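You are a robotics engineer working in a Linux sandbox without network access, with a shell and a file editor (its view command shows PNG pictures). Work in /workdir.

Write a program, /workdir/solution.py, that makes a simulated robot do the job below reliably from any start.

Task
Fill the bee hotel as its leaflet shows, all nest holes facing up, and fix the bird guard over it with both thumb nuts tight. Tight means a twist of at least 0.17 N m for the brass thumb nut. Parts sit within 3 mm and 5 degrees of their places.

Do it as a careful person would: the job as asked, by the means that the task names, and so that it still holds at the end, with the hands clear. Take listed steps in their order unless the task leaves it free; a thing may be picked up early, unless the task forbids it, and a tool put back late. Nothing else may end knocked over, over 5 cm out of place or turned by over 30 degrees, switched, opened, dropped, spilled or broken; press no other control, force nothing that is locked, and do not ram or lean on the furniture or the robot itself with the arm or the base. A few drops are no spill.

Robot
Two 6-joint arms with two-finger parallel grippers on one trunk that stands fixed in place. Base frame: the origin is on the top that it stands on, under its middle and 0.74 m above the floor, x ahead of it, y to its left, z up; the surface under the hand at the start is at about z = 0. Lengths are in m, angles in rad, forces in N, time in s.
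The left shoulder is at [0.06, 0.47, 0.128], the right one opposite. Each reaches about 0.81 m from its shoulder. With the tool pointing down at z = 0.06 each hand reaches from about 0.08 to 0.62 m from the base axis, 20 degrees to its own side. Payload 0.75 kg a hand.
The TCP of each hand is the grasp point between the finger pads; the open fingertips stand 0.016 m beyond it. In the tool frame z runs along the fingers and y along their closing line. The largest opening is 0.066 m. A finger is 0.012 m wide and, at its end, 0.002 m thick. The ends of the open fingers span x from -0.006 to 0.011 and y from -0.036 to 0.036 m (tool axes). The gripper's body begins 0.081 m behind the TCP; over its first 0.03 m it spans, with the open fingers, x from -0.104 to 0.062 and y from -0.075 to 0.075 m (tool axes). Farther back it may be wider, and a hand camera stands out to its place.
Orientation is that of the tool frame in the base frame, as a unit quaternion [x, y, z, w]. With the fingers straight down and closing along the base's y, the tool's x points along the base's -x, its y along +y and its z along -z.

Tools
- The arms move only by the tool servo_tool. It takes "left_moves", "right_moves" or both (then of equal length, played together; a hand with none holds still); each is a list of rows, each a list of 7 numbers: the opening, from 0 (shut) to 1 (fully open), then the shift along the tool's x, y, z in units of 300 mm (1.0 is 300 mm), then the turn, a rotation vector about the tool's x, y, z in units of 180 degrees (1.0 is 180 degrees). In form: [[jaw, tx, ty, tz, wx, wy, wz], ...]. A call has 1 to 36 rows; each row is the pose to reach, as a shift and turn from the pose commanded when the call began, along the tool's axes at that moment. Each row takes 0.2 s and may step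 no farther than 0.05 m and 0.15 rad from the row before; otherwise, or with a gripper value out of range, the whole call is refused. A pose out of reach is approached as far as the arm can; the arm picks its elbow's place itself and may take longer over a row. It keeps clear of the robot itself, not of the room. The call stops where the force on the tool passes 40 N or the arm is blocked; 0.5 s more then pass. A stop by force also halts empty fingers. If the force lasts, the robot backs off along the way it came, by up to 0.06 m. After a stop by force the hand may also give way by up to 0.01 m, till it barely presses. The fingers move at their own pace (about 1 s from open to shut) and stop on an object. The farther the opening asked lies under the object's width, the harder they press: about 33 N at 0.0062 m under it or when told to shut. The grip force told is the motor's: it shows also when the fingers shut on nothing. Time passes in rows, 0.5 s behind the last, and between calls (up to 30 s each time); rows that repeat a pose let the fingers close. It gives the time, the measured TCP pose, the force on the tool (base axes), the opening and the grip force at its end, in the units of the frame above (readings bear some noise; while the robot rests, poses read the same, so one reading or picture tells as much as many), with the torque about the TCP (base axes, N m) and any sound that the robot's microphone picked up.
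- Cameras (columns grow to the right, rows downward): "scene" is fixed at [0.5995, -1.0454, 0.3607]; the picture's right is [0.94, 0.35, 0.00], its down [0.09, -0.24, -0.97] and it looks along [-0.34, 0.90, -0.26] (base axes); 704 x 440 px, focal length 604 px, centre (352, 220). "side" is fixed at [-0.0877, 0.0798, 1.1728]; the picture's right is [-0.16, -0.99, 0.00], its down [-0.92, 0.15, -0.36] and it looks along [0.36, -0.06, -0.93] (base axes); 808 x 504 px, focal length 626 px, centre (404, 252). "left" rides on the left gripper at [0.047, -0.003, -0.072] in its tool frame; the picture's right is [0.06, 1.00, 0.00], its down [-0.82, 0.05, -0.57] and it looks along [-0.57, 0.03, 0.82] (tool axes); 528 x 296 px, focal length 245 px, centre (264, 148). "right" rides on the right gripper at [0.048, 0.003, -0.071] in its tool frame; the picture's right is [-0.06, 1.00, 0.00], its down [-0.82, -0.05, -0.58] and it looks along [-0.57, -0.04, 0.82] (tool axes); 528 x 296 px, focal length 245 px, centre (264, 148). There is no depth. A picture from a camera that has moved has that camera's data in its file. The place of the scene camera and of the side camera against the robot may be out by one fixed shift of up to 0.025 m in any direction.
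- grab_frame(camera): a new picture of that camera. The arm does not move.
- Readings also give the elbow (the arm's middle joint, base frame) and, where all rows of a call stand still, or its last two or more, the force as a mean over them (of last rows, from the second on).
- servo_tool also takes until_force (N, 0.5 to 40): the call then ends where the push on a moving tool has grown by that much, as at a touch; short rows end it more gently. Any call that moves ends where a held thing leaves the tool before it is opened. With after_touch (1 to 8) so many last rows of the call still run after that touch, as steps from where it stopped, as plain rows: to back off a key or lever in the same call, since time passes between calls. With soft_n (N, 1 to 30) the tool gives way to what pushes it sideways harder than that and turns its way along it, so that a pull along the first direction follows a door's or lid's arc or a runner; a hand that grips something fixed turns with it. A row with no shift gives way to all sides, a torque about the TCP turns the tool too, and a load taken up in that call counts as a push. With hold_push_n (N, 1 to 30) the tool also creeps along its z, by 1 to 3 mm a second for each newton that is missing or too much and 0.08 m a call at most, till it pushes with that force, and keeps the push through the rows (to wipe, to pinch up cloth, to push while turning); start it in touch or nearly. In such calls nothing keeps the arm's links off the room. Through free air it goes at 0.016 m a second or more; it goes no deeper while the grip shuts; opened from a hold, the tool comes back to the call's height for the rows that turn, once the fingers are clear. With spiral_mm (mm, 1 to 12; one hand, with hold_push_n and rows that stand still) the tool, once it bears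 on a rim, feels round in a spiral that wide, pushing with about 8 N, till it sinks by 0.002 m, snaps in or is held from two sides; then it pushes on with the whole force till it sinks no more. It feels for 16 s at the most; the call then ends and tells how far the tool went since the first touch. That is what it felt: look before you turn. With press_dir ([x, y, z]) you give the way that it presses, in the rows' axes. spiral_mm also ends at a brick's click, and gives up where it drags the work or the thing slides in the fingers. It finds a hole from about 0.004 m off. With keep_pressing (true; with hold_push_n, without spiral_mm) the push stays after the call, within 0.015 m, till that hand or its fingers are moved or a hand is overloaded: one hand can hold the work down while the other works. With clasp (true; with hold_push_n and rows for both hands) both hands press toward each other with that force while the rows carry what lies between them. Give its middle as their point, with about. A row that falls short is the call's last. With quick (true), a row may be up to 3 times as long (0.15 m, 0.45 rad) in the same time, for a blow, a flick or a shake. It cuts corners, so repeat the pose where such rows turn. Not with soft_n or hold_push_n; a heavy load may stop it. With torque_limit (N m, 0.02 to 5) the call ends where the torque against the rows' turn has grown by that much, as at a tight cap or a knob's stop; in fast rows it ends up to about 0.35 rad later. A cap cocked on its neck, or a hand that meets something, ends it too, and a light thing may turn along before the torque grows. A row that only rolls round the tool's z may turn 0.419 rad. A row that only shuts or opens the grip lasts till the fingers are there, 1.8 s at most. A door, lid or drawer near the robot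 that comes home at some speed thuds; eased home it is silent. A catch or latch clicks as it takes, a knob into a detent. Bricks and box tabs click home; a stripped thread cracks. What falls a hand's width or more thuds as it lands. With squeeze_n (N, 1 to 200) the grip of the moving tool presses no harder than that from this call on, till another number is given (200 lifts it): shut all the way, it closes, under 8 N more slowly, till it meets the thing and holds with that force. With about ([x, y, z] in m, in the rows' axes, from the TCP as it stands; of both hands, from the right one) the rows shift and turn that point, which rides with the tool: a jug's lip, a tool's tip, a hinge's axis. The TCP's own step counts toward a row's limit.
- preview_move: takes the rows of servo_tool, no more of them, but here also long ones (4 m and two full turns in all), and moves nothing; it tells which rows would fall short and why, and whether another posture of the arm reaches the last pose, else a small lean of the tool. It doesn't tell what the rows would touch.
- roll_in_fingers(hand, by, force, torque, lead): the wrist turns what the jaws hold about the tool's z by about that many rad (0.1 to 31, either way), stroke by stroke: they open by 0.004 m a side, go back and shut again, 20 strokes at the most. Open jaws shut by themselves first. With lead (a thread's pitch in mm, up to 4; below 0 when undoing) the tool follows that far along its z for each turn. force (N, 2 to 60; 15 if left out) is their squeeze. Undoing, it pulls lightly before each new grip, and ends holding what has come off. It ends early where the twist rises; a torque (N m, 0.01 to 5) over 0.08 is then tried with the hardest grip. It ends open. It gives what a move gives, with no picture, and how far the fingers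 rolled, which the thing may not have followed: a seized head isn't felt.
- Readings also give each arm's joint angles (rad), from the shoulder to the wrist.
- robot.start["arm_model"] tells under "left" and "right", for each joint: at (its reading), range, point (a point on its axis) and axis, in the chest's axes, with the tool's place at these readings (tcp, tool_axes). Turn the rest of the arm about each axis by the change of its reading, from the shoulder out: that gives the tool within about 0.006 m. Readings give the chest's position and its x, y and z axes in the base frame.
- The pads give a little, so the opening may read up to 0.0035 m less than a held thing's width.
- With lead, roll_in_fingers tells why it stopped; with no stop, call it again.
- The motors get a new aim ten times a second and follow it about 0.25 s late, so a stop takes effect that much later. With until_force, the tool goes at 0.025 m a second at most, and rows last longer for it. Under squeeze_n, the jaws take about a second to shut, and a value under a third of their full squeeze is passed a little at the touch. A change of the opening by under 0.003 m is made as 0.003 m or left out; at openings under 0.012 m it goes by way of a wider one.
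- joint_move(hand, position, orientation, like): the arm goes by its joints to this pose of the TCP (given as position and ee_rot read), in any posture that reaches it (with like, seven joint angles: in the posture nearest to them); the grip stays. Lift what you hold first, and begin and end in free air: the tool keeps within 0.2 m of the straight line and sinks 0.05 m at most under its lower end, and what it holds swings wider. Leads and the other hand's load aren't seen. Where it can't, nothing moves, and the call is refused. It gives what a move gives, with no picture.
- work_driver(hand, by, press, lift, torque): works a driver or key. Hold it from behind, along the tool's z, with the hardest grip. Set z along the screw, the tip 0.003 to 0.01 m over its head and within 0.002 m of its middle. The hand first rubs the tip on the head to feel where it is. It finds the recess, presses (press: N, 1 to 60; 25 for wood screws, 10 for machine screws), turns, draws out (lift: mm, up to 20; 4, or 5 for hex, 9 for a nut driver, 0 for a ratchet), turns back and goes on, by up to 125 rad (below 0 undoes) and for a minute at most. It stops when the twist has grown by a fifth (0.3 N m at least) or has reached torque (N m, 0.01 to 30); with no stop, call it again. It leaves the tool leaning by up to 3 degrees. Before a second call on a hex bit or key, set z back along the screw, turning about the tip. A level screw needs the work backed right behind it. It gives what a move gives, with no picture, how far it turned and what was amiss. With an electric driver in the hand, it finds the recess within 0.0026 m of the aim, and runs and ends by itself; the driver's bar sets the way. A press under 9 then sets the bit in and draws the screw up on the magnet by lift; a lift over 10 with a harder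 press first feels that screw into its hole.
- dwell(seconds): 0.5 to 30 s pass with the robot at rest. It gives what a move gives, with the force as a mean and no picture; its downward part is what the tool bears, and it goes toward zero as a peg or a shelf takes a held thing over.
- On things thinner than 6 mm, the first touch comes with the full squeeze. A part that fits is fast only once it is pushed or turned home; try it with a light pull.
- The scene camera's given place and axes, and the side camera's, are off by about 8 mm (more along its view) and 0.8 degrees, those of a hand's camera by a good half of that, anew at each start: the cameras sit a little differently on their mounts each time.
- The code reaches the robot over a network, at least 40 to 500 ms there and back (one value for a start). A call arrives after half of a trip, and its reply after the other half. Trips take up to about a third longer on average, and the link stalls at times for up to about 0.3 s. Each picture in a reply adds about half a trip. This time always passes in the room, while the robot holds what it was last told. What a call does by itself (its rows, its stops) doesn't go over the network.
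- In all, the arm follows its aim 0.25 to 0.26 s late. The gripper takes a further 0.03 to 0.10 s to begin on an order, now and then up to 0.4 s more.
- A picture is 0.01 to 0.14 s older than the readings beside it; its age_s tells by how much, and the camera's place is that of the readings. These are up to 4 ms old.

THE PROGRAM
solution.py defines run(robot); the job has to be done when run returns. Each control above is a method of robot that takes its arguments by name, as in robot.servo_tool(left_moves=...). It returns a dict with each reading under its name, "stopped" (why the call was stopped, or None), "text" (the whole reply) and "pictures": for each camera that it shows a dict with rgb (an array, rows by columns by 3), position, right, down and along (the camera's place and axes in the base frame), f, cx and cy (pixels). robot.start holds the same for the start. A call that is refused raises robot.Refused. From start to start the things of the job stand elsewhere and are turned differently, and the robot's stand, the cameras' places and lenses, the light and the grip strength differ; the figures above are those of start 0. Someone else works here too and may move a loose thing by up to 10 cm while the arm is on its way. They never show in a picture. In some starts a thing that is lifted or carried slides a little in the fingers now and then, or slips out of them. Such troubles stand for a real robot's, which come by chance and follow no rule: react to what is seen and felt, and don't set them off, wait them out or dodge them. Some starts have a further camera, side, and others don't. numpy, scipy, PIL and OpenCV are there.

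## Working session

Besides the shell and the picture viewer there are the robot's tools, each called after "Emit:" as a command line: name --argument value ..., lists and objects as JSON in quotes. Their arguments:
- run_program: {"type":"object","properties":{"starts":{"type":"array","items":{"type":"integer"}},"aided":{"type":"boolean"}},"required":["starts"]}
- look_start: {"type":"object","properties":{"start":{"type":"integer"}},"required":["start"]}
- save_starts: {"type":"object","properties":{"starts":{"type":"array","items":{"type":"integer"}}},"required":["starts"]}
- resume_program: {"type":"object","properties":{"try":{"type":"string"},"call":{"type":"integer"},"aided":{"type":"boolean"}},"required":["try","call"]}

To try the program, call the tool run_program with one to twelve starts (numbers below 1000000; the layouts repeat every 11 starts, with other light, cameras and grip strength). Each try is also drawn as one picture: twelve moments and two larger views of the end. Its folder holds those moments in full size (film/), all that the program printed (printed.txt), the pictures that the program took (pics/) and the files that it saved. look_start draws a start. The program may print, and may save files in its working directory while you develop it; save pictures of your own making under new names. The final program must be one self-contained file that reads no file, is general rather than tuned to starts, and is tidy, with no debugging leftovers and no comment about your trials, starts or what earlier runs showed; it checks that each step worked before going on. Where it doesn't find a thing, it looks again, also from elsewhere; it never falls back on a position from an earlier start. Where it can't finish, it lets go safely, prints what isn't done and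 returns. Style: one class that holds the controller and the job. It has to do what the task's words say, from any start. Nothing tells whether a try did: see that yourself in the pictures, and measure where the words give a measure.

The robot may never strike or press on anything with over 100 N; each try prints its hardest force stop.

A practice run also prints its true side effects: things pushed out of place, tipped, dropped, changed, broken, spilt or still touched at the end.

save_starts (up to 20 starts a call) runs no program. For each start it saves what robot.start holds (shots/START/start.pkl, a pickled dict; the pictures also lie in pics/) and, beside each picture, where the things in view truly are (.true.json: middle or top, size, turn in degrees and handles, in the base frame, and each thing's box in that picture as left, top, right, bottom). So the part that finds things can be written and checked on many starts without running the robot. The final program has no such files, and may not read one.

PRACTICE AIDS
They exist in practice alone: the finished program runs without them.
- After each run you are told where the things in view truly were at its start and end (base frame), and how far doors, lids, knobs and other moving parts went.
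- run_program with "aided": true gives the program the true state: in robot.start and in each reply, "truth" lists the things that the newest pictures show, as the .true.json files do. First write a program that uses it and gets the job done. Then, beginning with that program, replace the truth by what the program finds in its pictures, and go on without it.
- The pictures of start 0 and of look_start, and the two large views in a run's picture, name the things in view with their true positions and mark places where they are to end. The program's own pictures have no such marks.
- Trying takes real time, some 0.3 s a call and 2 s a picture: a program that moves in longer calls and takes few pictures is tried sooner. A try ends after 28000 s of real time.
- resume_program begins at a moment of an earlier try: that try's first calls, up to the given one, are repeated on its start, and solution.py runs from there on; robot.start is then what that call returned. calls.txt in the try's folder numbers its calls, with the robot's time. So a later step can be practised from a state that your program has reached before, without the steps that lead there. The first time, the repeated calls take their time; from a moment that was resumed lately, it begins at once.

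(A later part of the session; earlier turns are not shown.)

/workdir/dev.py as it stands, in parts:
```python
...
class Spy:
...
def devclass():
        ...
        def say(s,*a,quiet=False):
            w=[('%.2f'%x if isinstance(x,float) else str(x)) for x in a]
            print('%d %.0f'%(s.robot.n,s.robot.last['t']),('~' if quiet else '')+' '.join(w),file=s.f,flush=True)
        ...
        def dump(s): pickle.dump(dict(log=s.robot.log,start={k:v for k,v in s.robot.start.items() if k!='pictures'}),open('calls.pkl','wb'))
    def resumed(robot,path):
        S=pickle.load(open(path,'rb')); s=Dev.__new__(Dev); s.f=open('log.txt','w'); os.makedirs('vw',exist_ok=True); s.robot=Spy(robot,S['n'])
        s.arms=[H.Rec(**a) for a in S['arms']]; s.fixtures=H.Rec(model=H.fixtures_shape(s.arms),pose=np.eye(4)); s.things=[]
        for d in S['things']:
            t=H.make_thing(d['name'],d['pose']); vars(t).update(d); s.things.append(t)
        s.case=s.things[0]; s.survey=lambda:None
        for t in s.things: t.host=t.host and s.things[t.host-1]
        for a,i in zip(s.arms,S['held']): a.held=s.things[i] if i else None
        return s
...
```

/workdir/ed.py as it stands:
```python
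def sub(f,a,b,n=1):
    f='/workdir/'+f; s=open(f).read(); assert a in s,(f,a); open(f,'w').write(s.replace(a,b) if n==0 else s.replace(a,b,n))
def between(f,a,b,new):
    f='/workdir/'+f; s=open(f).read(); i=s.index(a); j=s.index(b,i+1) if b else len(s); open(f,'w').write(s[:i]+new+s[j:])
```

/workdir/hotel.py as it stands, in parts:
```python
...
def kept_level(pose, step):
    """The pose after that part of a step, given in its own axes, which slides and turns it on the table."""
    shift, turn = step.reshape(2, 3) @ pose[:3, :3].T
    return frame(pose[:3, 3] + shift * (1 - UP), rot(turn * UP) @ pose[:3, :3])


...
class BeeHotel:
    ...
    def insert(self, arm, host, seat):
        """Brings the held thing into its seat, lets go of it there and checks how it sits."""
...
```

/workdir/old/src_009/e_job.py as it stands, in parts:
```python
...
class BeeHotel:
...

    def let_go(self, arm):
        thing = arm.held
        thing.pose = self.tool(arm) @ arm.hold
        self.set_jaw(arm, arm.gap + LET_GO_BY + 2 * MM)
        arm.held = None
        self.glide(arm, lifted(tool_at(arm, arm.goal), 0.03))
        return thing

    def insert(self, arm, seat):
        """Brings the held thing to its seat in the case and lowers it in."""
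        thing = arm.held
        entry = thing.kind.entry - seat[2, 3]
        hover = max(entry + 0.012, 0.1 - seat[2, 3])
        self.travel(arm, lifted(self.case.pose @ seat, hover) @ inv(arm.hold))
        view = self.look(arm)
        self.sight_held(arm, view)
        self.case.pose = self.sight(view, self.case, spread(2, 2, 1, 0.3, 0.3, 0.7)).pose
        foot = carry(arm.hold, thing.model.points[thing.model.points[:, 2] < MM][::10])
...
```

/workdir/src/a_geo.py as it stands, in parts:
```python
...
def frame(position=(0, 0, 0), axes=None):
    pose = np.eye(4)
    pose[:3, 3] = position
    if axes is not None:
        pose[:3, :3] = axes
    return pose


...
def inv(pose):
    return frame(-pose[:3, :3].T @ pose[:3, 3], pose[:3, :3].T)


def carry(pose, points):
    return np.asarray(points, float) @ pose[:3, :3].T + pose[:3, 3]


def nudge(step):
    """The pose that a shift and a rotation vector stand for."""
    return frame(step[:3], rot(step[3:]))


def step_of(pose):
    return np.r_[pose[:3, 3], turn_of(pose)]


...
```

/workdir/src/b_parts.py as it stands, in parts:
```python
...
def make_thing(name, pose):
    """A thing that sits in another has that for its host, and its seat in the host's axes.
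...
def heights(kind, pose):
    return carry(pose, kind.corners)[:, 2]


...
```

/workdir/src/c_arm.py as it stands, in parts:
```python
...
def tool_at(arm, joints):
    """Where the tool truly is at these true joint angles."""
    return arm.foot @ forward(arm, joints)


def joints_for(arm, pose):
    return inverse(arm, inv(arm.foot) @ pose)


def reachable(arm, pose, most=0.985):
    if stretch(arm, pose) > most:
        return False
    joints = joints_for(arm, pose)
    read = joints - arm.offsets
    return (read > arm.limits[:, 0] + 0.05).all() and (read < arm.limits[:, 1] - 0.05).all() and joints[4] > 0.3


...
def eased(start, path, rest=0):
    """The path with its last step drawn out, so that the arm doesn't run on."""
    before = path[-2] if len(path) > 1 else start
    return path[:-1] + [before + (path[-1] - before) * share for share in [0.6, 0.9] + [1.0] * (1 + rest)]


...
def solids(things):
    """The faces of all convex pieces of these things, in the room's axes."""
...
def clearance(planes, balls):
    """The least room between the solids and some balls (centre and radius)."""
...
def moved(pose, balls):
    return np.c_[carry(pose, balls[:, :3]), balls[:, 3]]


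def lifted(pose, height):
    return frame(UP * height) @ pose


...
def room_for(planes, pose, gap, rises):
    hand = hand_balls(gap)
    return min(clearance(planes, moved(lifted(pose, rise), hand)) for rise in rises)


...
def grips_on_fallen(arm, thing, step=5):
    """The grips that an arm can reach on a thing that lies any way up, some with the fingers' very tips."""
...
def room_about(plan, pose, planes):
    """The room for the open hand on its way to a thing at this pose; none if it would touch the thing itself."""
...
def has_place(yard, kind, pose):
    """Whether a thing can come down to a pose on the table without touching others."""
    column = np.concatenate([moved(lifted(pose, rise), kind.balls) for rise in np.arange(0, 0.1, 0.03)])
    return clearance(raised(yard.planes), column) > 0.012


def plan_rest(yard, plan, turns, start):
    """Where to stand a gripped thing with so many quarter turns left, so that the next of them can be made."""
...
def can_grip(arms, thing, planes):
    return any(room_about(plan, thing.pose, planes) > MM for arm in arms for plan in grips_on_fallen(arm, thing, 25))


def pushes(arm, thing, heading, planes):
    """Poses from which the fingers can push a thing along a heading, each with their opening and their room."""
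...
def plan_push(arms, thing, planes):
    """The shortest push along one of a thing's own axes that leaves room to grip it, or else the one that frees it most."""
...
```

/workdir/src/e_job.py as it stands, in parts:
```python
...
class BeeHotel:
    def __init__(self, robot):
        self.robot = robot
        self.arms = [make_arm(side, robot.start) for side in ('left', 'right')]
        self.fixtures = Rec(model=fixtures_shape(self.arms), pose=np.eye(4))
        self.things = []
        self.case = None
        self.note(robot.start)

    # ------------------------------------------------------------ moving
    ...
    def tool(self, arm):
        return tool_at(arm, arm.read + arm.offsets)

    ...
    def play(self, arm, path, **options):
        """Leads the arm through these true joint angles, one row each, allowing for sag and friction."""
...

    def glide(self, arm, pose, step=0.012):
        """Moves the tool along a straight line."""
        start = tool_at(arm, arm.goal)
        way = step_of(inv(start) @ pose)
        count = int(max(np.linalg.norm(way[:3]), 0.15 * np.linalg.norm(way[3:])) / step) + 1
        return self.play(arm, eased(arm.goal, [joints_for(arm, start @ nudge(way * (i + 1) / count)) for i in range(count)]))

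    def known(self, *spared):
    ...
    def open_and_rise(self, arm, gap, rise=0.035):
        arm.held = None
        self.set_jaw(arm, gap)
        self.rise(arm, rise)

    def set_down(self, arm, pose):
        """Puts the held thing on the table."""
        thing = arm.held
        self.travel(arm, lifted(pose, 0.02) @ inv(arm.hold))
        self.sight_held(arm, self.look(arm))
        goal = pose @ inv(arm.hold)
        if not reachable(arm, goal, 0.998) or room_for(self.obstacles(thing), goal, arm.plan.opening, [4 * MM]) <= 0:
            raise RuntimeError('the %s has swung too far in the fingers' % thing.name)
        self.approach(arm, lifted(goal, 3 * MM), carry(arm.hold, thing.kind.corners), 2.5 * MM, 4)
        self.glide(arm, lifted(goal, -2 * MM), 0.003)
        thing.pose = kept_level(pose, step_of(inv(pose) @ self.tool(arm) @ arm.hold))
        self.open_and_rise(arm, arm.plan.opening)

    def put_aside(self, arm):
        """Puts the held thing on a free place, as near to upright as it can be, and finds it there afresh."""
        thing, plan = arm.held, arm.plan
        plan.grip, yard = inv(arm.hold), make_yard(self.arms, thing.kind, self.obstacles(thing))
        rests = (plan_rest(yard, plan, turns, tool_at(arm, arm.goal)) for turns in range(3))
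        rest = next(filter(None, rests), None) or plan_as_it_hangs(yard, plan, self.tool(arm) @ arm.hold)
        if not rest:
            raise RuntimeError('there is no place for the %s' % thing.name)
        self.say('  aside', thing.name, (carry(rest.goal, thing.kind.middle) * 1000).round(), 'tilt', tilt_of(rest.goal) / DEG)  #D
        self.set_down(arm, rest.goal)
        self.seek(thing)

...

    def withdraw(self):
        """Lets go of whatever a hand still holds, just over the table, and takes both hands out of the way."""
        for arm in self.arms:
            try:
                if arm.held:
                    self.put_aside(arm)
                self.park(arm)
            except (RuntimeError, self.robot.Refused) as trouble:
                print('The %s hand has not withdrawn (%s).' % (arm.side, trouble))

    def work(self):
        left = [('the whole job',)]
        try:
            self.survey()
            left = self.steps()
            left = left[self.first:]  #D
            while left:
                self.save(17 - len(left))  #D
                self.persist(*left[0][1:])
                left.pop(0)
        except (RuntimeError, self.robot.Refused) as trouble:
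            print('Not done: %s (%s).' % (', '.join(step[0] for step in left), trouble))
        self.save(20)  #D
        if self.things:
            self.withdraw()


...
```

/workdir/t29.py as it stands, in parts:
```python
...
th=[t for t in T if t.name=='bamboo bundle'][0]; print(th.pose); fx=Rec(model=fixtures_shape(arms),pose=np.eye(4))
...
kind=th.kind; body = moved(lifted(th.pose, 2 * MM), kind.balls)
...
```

```bash
cd /workdir; cat > p1.py <<'E'
from ed import *
sub('src/c_arm.py','''    column = np.concatenate(''','''    shaft = np.concatenate(''')
sub('src/c_arm.py','''yard.planes), column)''','''yard.planes), shaft)''')
sub('src/e_job.py','''        self.case = None
''','''        self.case = None
        self.barred = []
''')
sub('src/e_job.py','''    def glide(self, arm, pose, step=0.012):''','''    def glide(self, arm, pose, step=0.012, **options):''')
sub('src/e_job.py','''        return self.play(arm, eased(arm.goal, [joints_for(arm, start @ nudge(way * (i + 1) / count)) for i in range(count)]))
''','''        path = [joints_for(arm, start @ nudge(way * (i + 1) / count)) for i in range(count)]
        return self.play(arm, eased(arm.goal, path), **options)
''')
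sub('src/e_job.py','''        """Puts the held thing on the table."""
        thing = arm.held
''','''        """Puts the held thing on the table. The place stays barred if that doesn't work."""
        thing = arm.held
        self.barred.append(carry(pose, thing.kind.middle)[:2])
''')
sub('src/e_job.py','''        thing.pose = kept_level(pose, step_of(inv(pose) @ self.tool(arm) @ arm.hold))
''','''        thing.pose = kept_level(pose, step_of(inv(pose) @ self.tool(arm) @ arm.hold))
        self.barred.pop()
''')
sub('src/e_job.py','''        rests = (plan_rest(''','''        yard.spots = [spot for spot in yard.spots if all(np.linalg.norm(spot - each) > 0.04 for each in self.barred[-4:])]
        rests = (plan_rest(''')
between('src/e_job.py','    def withdraw(','    def work(','''    def let_go(self, arm):
        """Lowers what a hand holds until it touches down, and opens."""
        if arm.held:
            depth = heights(arm.held.kind, self.tool(arm) @ arm.hold).min()
            self.glide(arm, lifted(tool_at(arm, arm.goal), -depth), 0.004, until_force=12)
            self.open_and_rise(arm, arm.plan.opening)

    def withdraw(self):
        """Puts down whatever a hand still holds, and takes both hands out of the way."""
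        for arm in self.arms:
            for action in [self.put_aside, self.let_go] * bool(arm.held) + [self.park]:
                try:
                    action(arm)
                except (RuntimeError, self.robot.Refused) as trouble:
                    print('Trouble in withdrawing the %s hand: %s.' % (arm.side, trouble))

''')
sub('dev.py','s.things=[]','s.things=[]; s.barred=[]')
E
python p1.py; ./build.sh; cat >> t29.py <<'E'
t0=time.time(); p=plan_push(arms,th,P); print(p and p.shift*1e3,time.time()-t0)
th.pose=frame(p.shift)@th.pose; t0=time.time(); p=plan_push(arms,th,P); print(p and p.shift*1e3,time.time()-t0,can_grip(arms,make_thing(th.name,frame(p.shift)@th.pose),P))
E
timeout 500 python -u t29.py | tail -2; cat src/a_geo.py
```

```text
   0.15 clear 1.7 False 0
[53.22 45.47  0.  ] 0.6169695854187012
from itertools import islice, product
from types import SimpleNamespace as Rec

import cv2
import numpy as np
from scipy.optimize import least_squares
from scipy.spatial import cKDTree
from scipy.spatial.transform import Rotation

MM = 1e-3
DEG = np.pi / 180
UP = np.array([0.0, 0.0, 1.0])


# ---------------------------------------------------------------- rigid motions

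def rot(vector):
    return cv2.Rodrigues(np.asarray(vector, float))[0]


def unit(vector):
    return vector / np.linalg.norm(vector)


def turn_of(matrix):
    return Rotation.from_matrix(matrix[:3, :3]).as_rotvec()


def frame(position=(0, 0, 0), axes=None):
    pose = np.eye(4)
    pose[:3, 3] = position
    if axes is not None:
        pose[:3, :3] = axes
    return pose


def flat(x, y, yaw=0.0, z=0.0):
    return frame((x, y, z), rot((0, 0, yaw)))


def inv(pose):
    return frame(-pose[:3, :3].T @ pose[:3, 3], pose[:3, :3].T)


def carry(pose, points):
    return np.asarray(points, float) @ pose[:3, :3].T + pose[:3, 3]


def nudge(step):
    """The pose that a shift and a rotation vector stand for."""
    return frame(step[:3], rot(step[3:]))


def step_of(pose):
    return np.r_[pose[:3, 3], turn_of(pose)]


def adjoint(pose):
    """Carries a small step from the axes of pose to those of its parent."""
    axes, out = pose[:3, :3], np.zeros((6, 6))
    out[:3, :3] = out[3:, 3:] = axes
    out[:3, 3:] = np.cross(pose[:3, 3], axes.T).T
    return out


def yaw_of(pose):
    return np.arctan2(pose[1, 0], pose[0, 0])


def tilt_of(pose):
    return np.arccos(np.clip(pose[2, 2], -1, 1))


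def wrap(angle, period=2 * np.pi):
    return (angle + period / 2) % period - period / 2


def spread(*sigmas):
    """Covariance of a pose from three sigmas in mm and three in degrees."""
    return np.diag((np.array(sigmas, float) * [MM, MM, MM, DEG, DEG, DEG]) ** 2)


# ---------------------------------------------------------------- shapes (drawn in mm)

def shape():
    return Rec(points=np.zeros((0, 3)), tangents=np.zeros((0, 3)), pitch=np.zeros(0),
               planes=np.zeros((0, 10, 4)), opaque=[], hulls=[], rods=[], bores=[])


def add_samples(model, points, tangents, pitch):
    model.points = np.r_[model.points, points * MM]
    model.tangents = np.r_[model.tangents, tangents]
    model.pitch = np.r_[model.pitch, np.full(len(points), pitch * MM)]


def add_line(model, *corners):
    corners = np.array(corners, float)
    for a, b in zip(corners, corners[1:]):
        length = np.linalg.norm(b - a)
        count = int(length + 0.37) + 1
        along = np.linspace(0.8, length - 0.8, count)[:, None]
        add_samples(model, a + along * (b - a) / length, np.tile((b - a) / length, (count, 1)), length / count)


def add_outline(model, polygon, z):
    add_line(model, *[(x, y, z) for x, y in list(polygon) + [polygon[0]]])


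def add_uprights(model, polygon, z0, z1):
    for x, y in polygon:
        add_line(model, (x, y, z0), (x, y, z1))


def add_ring(model, x, y, z, radius):
    count = int(radius * 8 + 0.37) + 6
    angle = np.arange(count) * 2 * np.pi / count
    cos, sin, zero = np.cos(angle), np.sin(angle), np.zeros(count)
    add_samples(model, np.c_[x + radius * cos, y + radius * sin, z + zero], np.c_[-sin, cos, zero],
                2 * np.pi * radius / count)


def add_bore(model, x, y, z, radius):
    add_ring(model, x, y, z, radius)
    model.bores.append(np.array([(a, b, z) for a, b in circle(6, 0.4 * radius, x, y) + circle(6, 1.3 * radius, x, y)]) * MM)


def add_prism(model, polygon, z0, z1, opaque=True):
    """A convex solid, which is in the way and as a rule hides what lies behind it."""
    polygon = np.array(polygon, float)
    sides = np.roll(polygon, -1, 0) - polygon
    normals = np.c_[sides[:, 1], -sides[:, 0]] / np.linalg.norm(sides, axis=1)[:, None]
    normals *= np.sign(np.sum(normals * (polygon - polygon.mean(0)), 1))[:, None]
    planes = np.tile([0, 0, 1.0, z1], (10, 1))
    planes[1] = 0, 0, -1, -z0
    planes[2:2 + len(polygon)] = np.c_[normals, np.zeros(len(polygon)), np.sum(normals * polygon, 1)]
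    model.planes = np.r_[model.planes, [planes * [1, 1, 1, MM]]]
    model.opaque.append(opaque)
    model.hulls.append(np.array([(x, y, z) for z in (z0, z1) for x, y in polygon]) * MM)


def add_rod(model, x, y, radius, z0, z1, outline=True):
    add_prism(model, circle(8, radius * 1.03, x, y), z0, z1)
    if outline:
        add_wire(model, (x, y, z0), (x, y, z1), radius)


def add_wire(model, start, end, radius):
    length = np.linalg.norm(np.subtract(end, start))
    along = np.subtract(end, start) / length
    axis = start + np.linspace(1, length - 1, int(length + 0.37))[:, None] * along
    model.rods.append((axis * MM, along, radius * MM))


def circle(count, radius, x=0.0, y=0.0, phase=0.0):
    angles = phase + np.arange(count) * 2 * np.pi / count
    return [(x + radius * np.cos(a), y + radius * np.sin(a)) for a in angles]


def rectangle(x0, x1, y0, y1):
    return [(x0, y0), (x1, y0), (x1, y1), (x0, y1)]


def add_solid(model, polygon, z0, z1, foot=True):
    add_prism(model, polygon, z0, z1)
    add_outline(model, polygon, z1)
    add_uprights(model, polygon, z0, z1)
    if foot:
        add_outline(model, polygon, z0)


# ---------------------------------------------------------------- pictures

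def project(view, points):
    """Pixels of points given in the camera's axes."""
    return points[..., :2] / np.maximum(points[..., 2:], 1e-3) * view.f + view.centre


def sample(image, pixels):
    grid = pixels.reshape(-1, pixels.shape[-2], 2).astype(np.float32)
    values = cv2.remap(image, grid, None, cv2.INTER_LINEAR, borderMode=cv2.BORDER_REPLICATE)
    return values.reshape(pixels.shape[:-1] + image.shape[2:])


def open_view(picture):
    rgb = picture['rgb'].astype(np.float32)
    return Rec(rgb=rgb, f=picture['f'], centre=np.array([picture['cx'], picture['cy']]) - 0.5,
               size=np.array(rgb.shape[1::-1]), smooth=cv2.GaussianBlur(rgb, (0, 0), 0.6),
               told=frame(picture['position'], Rotation.from_matrix(
                   np.c_[picture['right'], picture['down'], picture['along']]).as_matrix()),
               free=np.ones(rgb.shape[:2], np.float32), fields={})


def hidden(model, pose, points, margin):
    """Which points (camera axes) lie behind the solids of a model grown by margin."""
    if not len(points):
        return np.zeros(0, bool)
    back = inv(pose)
    eye = back[:3, 3]
    rays = carry(back, points) - eye
    planes = model.planes[model.opaque]
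    normals = planes[..., :3]
    room = (planes[..., 3] + margin - normals @ eye)[..., None]
    rate = normals @ rays.T
    rate[np.abs(rate) < 1e-9] = 1e-9
    cross = room / rate
    enter = np.where(rate < 0, cross, 0).max(1)
    leave = np.where(rate > 0, cross, 1).min(1)
    return (enter < leave).any(0)


def contour(model, pose):
    """A model's edge samples together with the outlines of its rods as the camera sees them."""
    points, tangents, pitch = [model.points], [model.tangents], [model.pitch]
    eye = inv(pose)[:3, 3]
    for axis, along, radius in model.rods:
        toward = eye - axis[0] - along * ((eye - axis[0]) @ along)
        distance = max(np.linalg.norm(toward), radius)
        toward, cos = toward / distance, radius / distance
        sideways = np.cross(along, toward) * np.sqrt(1 - cos ** 2)
        points += [axis + radius * (toward * cos + sideways), axis + radius * (toward * cos - sideways)]
        tangents.append(np.tile(along, (2 * len(axis), 1)))
        pitch.append(np.full(2 * len(axis), MM))
    return np.concatenate(points), np.concatenate(tangents), np.concatenate(pitch)


def seen_edges(view, model, pose, others=(), spacing=3.0, apart=2.0):
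    """Evenly spaced samples of the edges of a model that the camera can see."""
    points, tangents, pitch = contour(model, pose)
    local = carry(pose, points)
    pixels = project(view, local)
    run = project(view, local + tangents @ pose[:3, :3].T * pitch[:, None]) - pixels
    length = np.linalg.norm(run, axis=1)
    inside = (local[:, 2] > 0.02) & (pixels > 2).all(1) & (pixels < view.size - 3).all(1)
    inside &= length > 0.15 * pitch * view.f / np.maximum(local[:, 2], 0.02)
    keep = np.flatnonzero(np.diff(np.floor(np.cumsum(length * inside) / spacing), prepend=0) > 0)
    keep = keep[view.free[pixels[keep, 1].round().astype(int), pixels[keep, 0].round().astype(int)] > 0.5]
    keep = keep[~hidden(model, pose, local[keep], -0.25 * MM)]
    for other, other_pose in others:
        keep = keep[~hidden(other, other_pose, local[keep], 0.7 * MM)]
    normals = run[keep, ::-1] * [1, -1] / length[keep, None]
    if apart and len(keep):
        a, b = cKDTree(pixels[keep]).query_pairs(apart + 1, output_type='ndarray').T
        across = np.abs(np.sum((pixels[keep[a]] - pixels[keep[b]]) * normals[a], 1))
        twin = (np.abs(np.sum(normals[a] * normals[b], 1)) > 0.97) & (across > 0.5) & (across < apart)
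        lone = np.setdiff1d(np.arange(len(keep)), np.r_[a[twin], b[twin]])
        keep, normals = keep[lone], normals[lone]
    return Rec(index=keep, points=points[keep], pixels=pixels[keep], normals=normals)


def pixel_rates(view, pose, points):
    """How the pixels of a model's points move with a small step of its pose (n, 2, 6)."""
    local = carry(pose, points)
    lens = np.zeros((len(points), 2, 3))
    lens[:, 0, 0] = lens[:, 1, 1] = view.f / local[:, 2]
    lens[:, :, 2] = -view.f * local[:, :2] / local[:, 2:] ** 2
    shift = lens @ pose[:3, :3]
    return np.concatenate([shift, np.cross(points[:, None, :], shift)], 2)


def edge_offsets(view, edges, reach):
    """For each sample, the way along its normal to the likeliest edge, and that edge's strength."""
    offsets = np.arange(-reach - 1, reach + 1.01, 0.5)
    line = edges.pixels[:, None] + offsets[None, :, None] * edges.normals[:, None]
    side = (edges.normals[:, ::-1] * [1, -1])[:, None]
    profile = (2 * sample(view.smooth, line) + sample(view.smooth, line + side)
               + sample(view.smooth, line - side)) / 4
    slope = np.linalg.norm(profile[:, 2:] - profile[:, :-2], axis=2) * (sample(view.free, line)[:, 1:-1] > 0.5)
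    before, at, after = slope[:, :-2], slope[:, 1:-1], slope[:, 2:]
    offsets = offsets[2:-2]
    merit = (at >= before) * (at > after) * (before > 0) * (after > 0) * at / (at + 25)
    best = np.argmax(merit * np.exp(-0.5 * (offsets / (0.7 * reach)) ** 2), 1)
    pick = np.arange(len(best)), best
    fine = 0.25 * (after[pick] - before[pick]) / np.maximum(2 * at[pick] - before[pick] - after[pick], 1e-6)
    return offsets[best] + np.clip(fine, -0.25, 0.25), at[pick] * (merit[pick] > 0)


def edge_field(view, blur):
    """Edge direction (doubled angle) times a saturating strength, blurred."""
    if blur not in view.fields:
        if blur:
            view.fields[blur] = cv2.GaussianBlur(edge_field(view, 0), (0, 0), blur)
        else:
            gx = cv2.Sobel(view.smooth, cv2.CV_32F, 1, 0) / 8
            gy = cv2.Sobel(view.smooth, cv2.CV_32F, 0, 1) / 8
            xx, yy, xy = (gx * gx).sum(2), (gy * gy).sum(2), (gx * gy).sum(2)
            view.fields[0] = np.dstack([xx - yy, 2 * xy]) * (view.free / (xx + yy + 9 ** 2))[..., None]
    return view.fields[blur]


def search_pose(view, model, pose, cov, others, rng, count=1500):
    """Anneals a cloud of poses drawn from cov onto the picture's edges."""
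    edges = seen_edges(view, model, pose, others, apart=0)
    if len(edges.index) < 8:
        return pose
    some = rng.permutation(len(edges.index))[:220]
    pixels, normals = edges.pixels[some], edges.normals[some]
    root = np.linalg.cholesky(cov + 1e-14 * np.eye(6))
    rates = pixel_rates(view, pose, edges.points[some]) @ root
    doubled = np.c_[normals[:, 0] ** 2 - normals[:, 1] ** 2, 2 * normals[:, 0] * normals[:, 1]]
    power = np.einsum('nij,nik->jk', rates, rates) / len(some)
    cloud = rng.normal(size=(count, 6)) * 1.3
    cloud[0] = 0
    wide = np.sqrt(np.trace(power))
    for blur in [b for b in (6, 4, 3, 2, 1.5) if b < wide / 1.5] + [1, 1]:
        moved = pixels + (cloud @ rates.reshape(-1, 6).T).reshape(len(cloud), -1, 2)
        score = np.einsum('kni,ni->k', sample(edge_field(view, blur), moved), doubled) / len(some)
        score = score / max(score.max(), 1e-6) - 0.006 * (cloud ** 2).sum(1)
        elite = cloud[np.argsort(-score)[:count // 25]]
        jitter = np.linalg.cholesky(np.linalg.inv(power / (0.4 * blur) ** 2 + 3 * np.eye(6)))
        cloud = np.r_[elite, np.repeat(elite, 16, 0) + rng.normal(size=(16 * len(elite), 6)) @ jitter.T]
    return pose @ nudge(root @ cloud[0])


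def edge_terms(view, model, pose, others, reach, apart=2.0):
    """For each edge sample: its offset in pixels, its strength, its weight, and how it moves with the pose."""
    edges = seen_edges(view, model, pose, others, apart=apart)
    if len(edges.index) < 6:
        return np.zeros((0, 9))
    offsets, strength = edge_offsets(view, edges, reach)
    trust = strength ** 2 / (strength ** 2 + 12 ** 2) * min(1.0, 60 / len(offsets)) ** 0.5 / 0.6 ** 2
    return np.c_[offsets, strength, trust, np.einsum('ni,nij->nj', edges.normals, pixel_rates(view, pose, edges.points))]


def refine(terms_at, pose, prior, cov, reaches):
    """Robust least squares on edge terms. Gives the pose, what the pictures tell of it, and the share matched."""
    stiffness = np.linalg.inv(cov)
    for reach in reaches:
        terms = terms_at(pose, reach)
        if not len(terms):
            return Rec(pose=pose, info=np.zeros((6, 6)), match=0.0, count=0, miss=0.0)
        (offsets, strength, trust), rates = terms[:, :3].T, terms[:, 3:]
        drift, step = step_of(inv(prior) @ pose), np.zeros(6)
        for width in (0.8 * reach, 0.5 * reach, 0.35 * reach, 0.3 * reach):
            weight = trust / (1 + ((offsets - rates @ step) / width) ** 2) ** 2
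            info = (rates.T * weight) @ rates
            step = np.linalg.solve(info + stiffness, rates.T @ (weight * offsets) - stiffness @ drift)
        match = np.mean((np.abs(offsets - rates @ step) < 0.8) * np.clip(strength / 8, 0, 1))
        pose = pose @ nudge(step)
    drift = step_of(inv(prior) @ pose)
    return Rec(pose=pose, info=info, match=match, count=len(terms), miss=np.sqrt(drift @ stiffness @ drift))


def refine_pose(view, model, pose, prior, cov, others=(), reaches=(3, 2, 1.5, 1.5)):
    return refine(lambda pose, reach: edge_terms(view, model, pose, others, reach), pose, prior, cov, reaches)


def evidence(fit):
    return fit.count * (fit.match - 0.55)


def fit_pose(view, model, prior, cov, others=(), tries=2):
    """The pose of a model in the camera's axes, from a prior and its covariance in the model's axes."""
    rng = np.random.default_rng(0)
    starts = [prior] + [search_pose(view, model, prior, cov, others, rng) for _ in range(tries)]
    fits = [refine_pose(view, model, start, prior, cov, others, (4, 3, 2, 1.5, 1.5)) for start in starts]
    most = max(fit.count for fit in fits)
    return max(fits, key=lambda fit: fit.match * (fit.count / max(most, 1)) ** 0.5 - 0.002 * fit.miss ** 2)Traceback (most recent call last):
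  File "/workdir/t29.py", line 23, in <module>
    th.pose=frame(p.shift)@th.pose; t0=time.time(); p=plan_push(arms,th,P); print(p and p.shift*1e3,time.time()-t0,can_grip(arms,make_thing(th.name,frame(p.shift)@th.pose),P))
                                                                                                                                                          ^^^^^^^
AttributeError: 'NoneType' object has no attribute 'shift'
```

```bash
cd /workdir; cat src/d_find.py; cat lg.py
```

```text
# ---------------------------------------------------------------- calibration

def mask_fingers(view, camera):
    free = np.ones(view.free.shape, np.uint8)
    for hull in finger_hulls(view.gap):
        pixels = project(view, carry(inv(camera), hull))
        cv2.fillConvexPoly(free, cv2.convexHull(pixels.round().astype(np.int32)), 0)
    view.free, view.fields = cv2.erode(free, np.ones((5, 5), np.uint8)).astype(np.float32), {}


def sighting(fit, floor, **facts):
    """A fit together with the weights of its six errors."""
    cov = np.linalg.inv(fit.info + 1e-3 * np.eye(6)) + floor
    return Rec(pose=fit.pose, root=np.linalg.cholesky(np.linalg.inv(cov)).T, **facts)


def sight_fingers(arm, views):
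    """Finds the tool in the camera's axes from the mean of several pictures, in which the room is blurred away."""
    view = Rec(**vars(views[0]))
    view.smooth = np.mean([each.smooth for each in views], 0)
    view.free, view.fields = np.ones_like(view.free), {}
    prior = inv(arm.told_camera)
    lever = adjoint(arm.told_camera)
    fit = fit_pose(view, finger_shape(view.gap), prior, lever @ spread(4, 4, 4, 0.4, 0.4, 0.4) @ lever.T, tries=6)
    return sighting(fit, spread(0.2, 0.1, 0.3, 0.2, 0.2, 0.2), side=arm.side, read=None, match=fit.match)


def arm_errors(arm, state):
    """The state holds the case's x, y and yaw, then for each arm its joint offsets, its camera's place and its foot's."""
    own = state[3:].reshape(2, 17)[int(arm.side == 'right')]
    foot = frame(arm.shoulder) @ nudge(np.r_[own[12:], 0]) @ frame(-arm.shoulder)
    return own[:6], arm.told_camera @ nudge(own[6:12]), foot


def case_in_view(arms, state, side, read):
    arm = arms[side == 'right']
    offsets, camera, foot = arm_errors(arm, state)
    if read is None:
        return inv(camera)
    return inv(foot @ forward(arm, read + offsets) @ camera) @ flat(*state[:3])


def solve_calibration(arms, state, sightings):
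    """The state that best explains the sightings, and its covariance."""
    centre = np.r_[state[:3], np.zeros(34)]
    own = np.r_[np.array([1.5, 0.6, 0.6, 2.8, 2.2, 2.2]) * DEG, [4 * MM] * 3, [0.4 * DEG] * 3, 6 * MM, 6 * MM, 2 * MM, [0.25 * DEG] * 2]
    width = np.r_[0.1, 0.1, 0.3, own, own]

    def errors(x):
        parts = [seen.root @ step_of(inv(seen.pose) @ case_in_view(arms, x, seen.side, seen.read)) for seen in sightings]
        return np.concatenate([part / (1 + part @ part / 25) ** 0.25 for part in parts] + [(x - centre) / width])

    result = least_squares(errors, state, x_scale=width, method='lm', ftol=1e-4)
    return result.x, np.linalg.inv(result.jac.T @ result.jac)


def expect_case(arms, state, cov, view):
    pose = case_in_view(arms, state, view.side, view.read)
    rates = np.array([step_of(inv(pose) @ case_in_view(arms, state + step, view.side, view.read)) / 1e-5
                      for step in 1e-5 * np.eye(len(state))]).T
    return pose, rates @ cov @ rates.T + spread(1, 1, 1, 0.3, 0.3, 0.3)


# ---------------------------------------------------------------- finding things in level slices of the room

def make_grid(low, high, pitch):
    return Rec(origin=np.array(low, float), pitch=pitch, size=tuple(int(n) for n in np.ceil(np.subtract(high, low) / pitch)))


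def level_slice(view, height, grid):
    """What a picture shows of the level plane at this height, and how well it shows each place."""
    back = inv(view.camera)
    lens = np.array([[view.f, 0, view.centre[0]], [0, view.f, view.centre[1]], [0, 0, 1]])
    warp = lens @ np.c_[back[:3, :2] * grid.pitch, carry(back, np.r_[grid.origin, height])]
    flags = cv2.INTER_LINEAR | cv2.WARP_INVERSE_MAP
    image = cv2.warpPerspective(view.rgb, warp, grid.size, flags=flags, borderMode=cv2.BORDER_REPLICATE)
    x, y = np.arange(grid.size[0], dtype=np.float32)[None], np.arange(grid.size[1], dtype=np.float32)[:, None]
    ahead = warp[2, 0] * x + warp[2, 1] * y + warp[2, 2] > 0.02
    free = cv2.erode(((cv2.warpPerspective(view.free, warp, grid.size, flags=flags) > 0.99) & ahead).astype(np.uint8), None)
    eye = view.camera[:3, 3] - np.r_[grid.origin, height]
    upright = eye[2] ** 2 / ((x * grid.pitch - eye[0]) ** 2 + (y * grid.pitch - eye[1]) ** 2 + eye[2] ** 2)
    return image, (free * upright ** 2 * (upright > 0.25)).astype(np.float32)


def slice_edges(image):
    image = cv2.GaussianBlur(image, (0, 0), 0.6)
    gx, gy = cv2.Sobel(image, cv2.CV_32F, 1, 0) / 8, cv2.Sobel(image, cv2.CV_32F, 0, 1) / 8
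    xx, yy, xy = (np.einsum('ijk,ijk->ij', a, b) for a, b in ((gx, gx), (gy, gy), (gx, gy)))
    return np.dstack([xx - yy, 2 * xy]) / (xx + yy + 10 ** 2)[..., None]


def match_outline(field, grid, kind, yaws, count):
    """The likeliest level poses of a kind of thing, judged by its edges at one height."""
    points, tangents = carry(kind.rest, kind.model.points), kind.model.tangents @ kind.rest[:3, :3].T
    level = (np.abs(points[:, 2] - kind.level) < 0.7 * MM) & (np.abs(tangents[:, 2]) < 0.1)
    points, tangents, weight = points[level], tangents[level], kind.model.pitch[level] / kind.model.pitch[level].sum()
    half = int(np.hypot(*points[:, :2].T).max() / grid.pitch) + 2
    channels = cv2.split(field)
    best, best_yaw = np.full(field.shape[:2], -1.0, np.float32), np.zeros(field.shape[:2])
    for yaw in yaws:
        cells = (carry(flat(0, 0, yaw), points) / grid.pitch + half).round().astype(int)
        angle = 2 * (np.arctan2(tangents[:, 1], tangents[:, 0]) + yaw)
        score = 0
        for channel, part in zip(channels, (np.cos(angle), np.sin(angle))):
            kernel = np.zeros((2 * half + 1,) * 2, np.float32)
            np.add.at(kernel, (cells[:, 1], cells[:, 0]), -part * weight)
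            score = score + cv2.filter2D(channel, -1, kernel, borderType=cv2.BORDER_CONSTANT)
        best_yaw[score > best] = yaw
        best = np.maximum(best, score)
    rows, columns = np.nonzero(best == cv2.dilate(best, np.ones((9, 9), np.uint8)))
    order = np.argsort(-best[rows, columns])[:count]
    return [Rec(score=best[r, c], pose=flat(*(grid.origin + grid.pitch * np.array([c, r])), best_yaw[r, c]) @ kind.rest)
            for r, c in zip(rows[order], columns[order])]


def first_sight_of_case(views):
    """A rough pose of the case, and the views in the order of how well they show it."""
    grid = make_grid((0, -0.35), (0.7, 0.45), 0.005)
    guesses = []
    for view in views:
        image, weight = level_slice(view, RIM * MM, grid)
        field = cv2.GaussianBlur(slice_edges(image) * (weight > 0.1)[..., None], (0, 0), 0.8)
        guesses.append(match_outline(field, grid, KINDS['case'], np.arange(0, 180, 6) * DEG, 1)[0])
        guesses[-1].view = view

    def agree(a, b):
        step = step_of(inv(a.pose) @ b.pose)
        return np.linalg.norm(step[:2]) < 0.07 and abs(wrap(step[5], np.pi)) < 15 * DEG

    lead = max(guesses, key=lambda a: a.score ** 3 + sum(b.score ** 3 for b in guesses if agree(a, b)))
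    guesses.sort(key=lambda guess: -guess.score - agree(guess, lead))
    ways = []
    for yaw in (yaw_of(lead.pose), yaw_of(lead.pose) + np.pi):
        merit = 0
        for guess in guesses[:4]:
            pose = flat(*guess.pose[:2, 3], yaw + wrap(yaw_of(guess.pose) - yaw, np.pi))
            fit = fit_pose(guess.view, CASE, inv(guess.view.camera) @ pose, spread(6, 6, 10, 3, 3, 3), tries=3)
            merit += (fit.match - 0.4) * fit.count
        ways.append((merit, yaw))
    return np.r_[lead.pose[:2, 3], max(ways)[1]], [guess.view for guess in guesses]


def calibrate(arms, state, sightings, views):
    """Takes in the views of the case one by one, so that each narrows the search in the next."""
    state, cov = solve_calibration(arms, state, sightings)
    for view in views + views:
        if any(seen.read is view.read for seen in sightings):
            continue
        pose, doubt = expect_case(arms, state, cov, view)
        if len(seen_edges(view, CASE, pose).index) < 90:
            continue
        if not any(seen.read is not None for seen in sightings):
            doubt = spread(20, 20, 12, 3, 3, 4)
        fit = fit_pose(view, CASE, pose, doubt, tries=2 if doubt[0, 0] < (4 * MM) ** 2 else 8)
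        if fit.match > 0.62 and fit.count > 80:
            sightings.append(sighting(fit, spread(0.3, 0.3, 0.3, 0.08, 0.08, 0.08), side=view.side, read=view.read))
            state, cov = solve_calibration(arms, state, sightings)
    for arm in arms:
        arm.offsets, arm.camera, arm.foot = arm_errors(arm, state)
    return state


def merged_edges(views, height, grid):
    """The mean edges of several pictures at one height. Only what lies at that height stays sharp."""
    edges, total = 0, np.full(grid.size[::-1], 1e-3, np.float32)
    for view in views:
        image, weight = level_slice(view, height, grid)
        weight = weight ** 1.5
        edges, total = edges + slice_edges(image) * weight[..., None], total + weight
    return edges / total[..., None]


def in_own_axes(pose, cov):
    """A covariance in the room's axes, put into the axes of a thing."""
    turn = adjoint(frame(axes=pose[:3, :3].T))
    return turn @ cov @ turn.T


def seen_from(view, things):
    return [(thing.model, inv(view.camera) @ thing.pose) for thing in things]


def settle_pose(views, model, pose, others=(), most=5):
    """Moves a level pose onto the edges in the views that show it best. Gives it with the share of edges matched."""
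    def shown(view):
        return len(seen_edges(view, model, inv(view.camera) @ pose, seen_from(view, others)).index)

    views = sorted(views, key=lambda view: np.linalg.norm(view.camera[:3, 3] - pose[:3, 3]))[:3 * most]
    views = sorted(views, key=shown)[-most:]
    for doubt, reaches in ((spread(2, 2, 0.7, 0.3, 0.3, 3), (3, 2, 1.5)), (spread(1, 1, 1, 0.3, 0.3, 1), (2, 1.5))):
        priors = [inv(view.camera) @ pose for view in views]
        fits = [refine_pose(view, model, prior, prior, in_own_axes(pose, doubt), seen_from(view, others), reaches)
                for view, prior in zip(views, priors)]
        weights = np.array([fit.match ** 2 * fit.count for fit in fits]) + 1e-6
        pose = kept_level(pose, np.average([step_of(inv(prior) @ fit.pose) for prior, fit in zip(priors, fits)], 0, weights))
    return pose, sum(fit.match * fit.count for fit in fits) / (sum(fit.count for fit in fits) + 8)


def levelled(pose, height=0.0):
    return flat(pose[0, 3], pose[1, 3], yaw_of(pose), height)


def kept_level(pose, step):
    """The pose after that part of a step, given in its own axes, which slides and turns it on the table."""
    shift, turn = step.reshape(2, 3) @ pose[:3, :3].T
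    return frame(pose[:3, 3] + shift * (1 - UP), rot(turn * UP) @ pose[:3, :3])


def overlap(thing, other):
    """Whether the two would have to stand in the same place."""
    def inside(a, b):
        corners = carry(a.pose, np.concatenate(a.model.hulls))
        points = (corners.mean(0) + (corners - corners.mean(0)) * np.array([0, 0.4, 0.7])[:, None, None]).reshape(-1, 3)
        points[:, 2] = 0.25 * MM
        return clearance(solids([b]), np.c_[points, np.zeros(len(points))]) < 0
    return inside(thing, other) or inside(other, thing)


def find_leaflet(views):
    """The leaflet stands behind the work and faces the robot."""
    kind, grid = KINDS['leaflet'], make_grid((0.35, -0.6), (0.7, 0.75), 0.004)
    guesses = match_outline(merged_edges(views, kind.level, grid), grid, kind, np.arange(-25, 25, 1.2) * DEG, 5)
    fits = [settle_pose(views, kind.model, guess.pose) + (guess.score,) for guess in guesses]
    pose, match, _ = max(fits, key=lambda fit: fit[1] + 0.5 * fit[2])
    return [make_thing('leaflet', pose)] * bool(match > 0.55)


def level_guesses(views, names, known, low, high):
    """Things of these names as they might stand upright on the table between low and high, each with its match."""
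    fields, guesses = {}, []
    for name in sorted(set(names)):
        kind = KINDS[name]
        grid = make_grid(low, high, 0.00125 if kind.radius < 0.04 else 0.002)
        if (kind.level, grid.pitch) not in fields:
            fields[kind.level, grid.pitch] = merged_edges(views, kind.level, grid)
        yaws = np.arange(0, 2 * np.pi / kind.folds, 1.8 * grid.pitch / kind.radius)
        tried = 0
        for guess in match_outline(fields[kind.level, grid.pitch], grid, kind, yaws, 40):
            thing = make_thing(name, guess.pose)
            if tried < 3 + names.count(name) and not any(overlap(thing, other) for other in known):
                tried += 1
                thing.pose, thing.match = settle_pose(views, kind.model, guess.pose, known)
                thing.score = guess.score
                guesses.append(thing)
    return guesses


def find_things(views, names, known):
    """Seeks the things of these names on the table, the best fits first and no two in one place."""
    guesses = level_guesses(views, names, known, (0.02, -0.66), (0.76, 0.62))
    found, wanted = [], list(names)
    for thing in sorted(guesses, key=lambda guess: -guess.match - 0.5 * guess.score):
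        if thing.name in wanted and not any(overlap(thing, other) for other in found):
            found.append(thing)
            wanted.remove(thing.name)
    return found
"""per-step summary of logs"""
import sys,re
for run in sys.argv[1:]:
    out=[];cur=None
    for l in open(f'runs/{run}/log.txt'):
        w=l.split()
        if len(w)<3: continue
        if w[2]=='STEP':
            m=re.search(r'STEP (.*) (left|right) lean (\d+)',l); cur=[f"{w[0]}:{m[1][:7 if m[1][:2] in('up','dr') else 4].strip()}{m[2][0].upper()}{m[3]}"]; out.append(cur)
        elif cur is None: continue
        elif w[2]=='dipped': cur.append('.' if float(w[3])<-2.2 else 'x')
        elif w[2]=='BLOCKED': cur.append('B')
        elif w[2]=='bottom': cur.append('' if float(w[4])<max(float(w[3]),0)+4 else 'b')
        elif w[2]=='TROUBLE': cur.append(' [%s %s]'%(w[0],' '.join(w[3:])[:60]))
        elif w[2]=='STOPPED': cur.append('!')
        elif w[2]=='SEEK': cur.append(' <%s>'%' '.join(w[3:])[:60])
        elif w[2]=='NOTE': cur.append(' {%s}'%' '.join(w[3:])[:70])
        elif w[2]=='held':
            v=[float(x) for x in re.search(r'\[(.*)\]',l)[1].split()]
            if abs(v[2])>4: cur.append('(s%.0f)'%v[2])
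    print(run,' '.join(''.join(c) for c in out))
```

```bash
cd /workdir; sed -i '$d' t29.py; cat >> t29.py <<'E'
th.pose=frame(p.shift)@th.pose;body = moved(lifted(th.pose, 2 * MM), kind.balls)
G=[p for a in arms for p in grips_on_fallen(a,th)]; R=np.array([room_about(p,th.pose,P) for p in G])
print('AFTER',len(G),'with room',(R>.0003).sum(),'best',R.max()*1e3,'free table',sum(room_about(p,th.pose,solids([fx]))>.0003 for p in G))
for heading in np.arctan2(th.pose[1, 2], th.pose[0, 2]) + np.arange(4) * np.pi / 2:
    pp=[(a,p,g) for a in arms for p,g in pushes(a,th,heading,P)]
    print('heading',heading/DEG,'poses',len(pp))
    for length in np.arange(.03,.1,.02):
        shift = length * np.array([np.cos(heading), np.sin(heading), 0]); way = [frame(shift * share) for share in np.linspace(0.1, 1, 6)]
        print('  ',round(length,2),'clear %.1f'%(min(clearance(P, moved(step, body)) for step in way)*1e3),can_grip(arms,make_thing(th.name,way[-1]@th.pose),P),
          sum(all(reachable(a, s @ p) and room_for(P, s @ p, g, [0]) > MM for s in way) for a,p,g in pp))
E
timeout 500 python -u t29.py | tail -21
```

```text
AFTER 142 with room 0 best 0.0 free table 142
heading 40.50715825695594 poses 15
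   0.03 clear 1.7 False 7
   0.05 clear 1.7 False 7
   0.07 clear 1.7 False 1
   0.09 clear 1.7 False 1
heading 130.50715825695593 poses 15
   0.03 clear -5.3 False 12
   0.05 clear -5.8 False 6
   0.07 clear -5.7 False 2
   0.09 clear -5.8 False 0
heading 220.50715825695593 poses 2
   0.03 clear 1.7 False 0
   0.05 clear 1.7 False 0
   0.07 clear 0.3 False 0
   0.09 clear -0.9 False 0
heading 310.5071582569559 poses 0
   0.03 clear 1.7 False 0
   0.05 clear 1.7 True 0
   0.07 clear 1.7 True 0
   0.09 clear 0.6 True 0
```

```bash
cd /workdir; cat > drv_full.py <<'E'
import sys,traceback
sys.path.insert(0,'/workdir')
from hotel import *
from dev import *
def run(robot):
    Dev,resumed=devclass(); B=Dev(robot)
    try: B.work()
    except Exception: B.say('TROUBLE crash',traceback.format_exc()); print(traceback.format_exc())
    B.dump()
E
cp drv_full.py solution.py; rm -rf old/src_021; cp -r src old/src_021; df -h /workdir | tail -1; du -sh runs
```

```text
/dev/vda        252G  5.2G   77G   7% /
3.7G	runs
```

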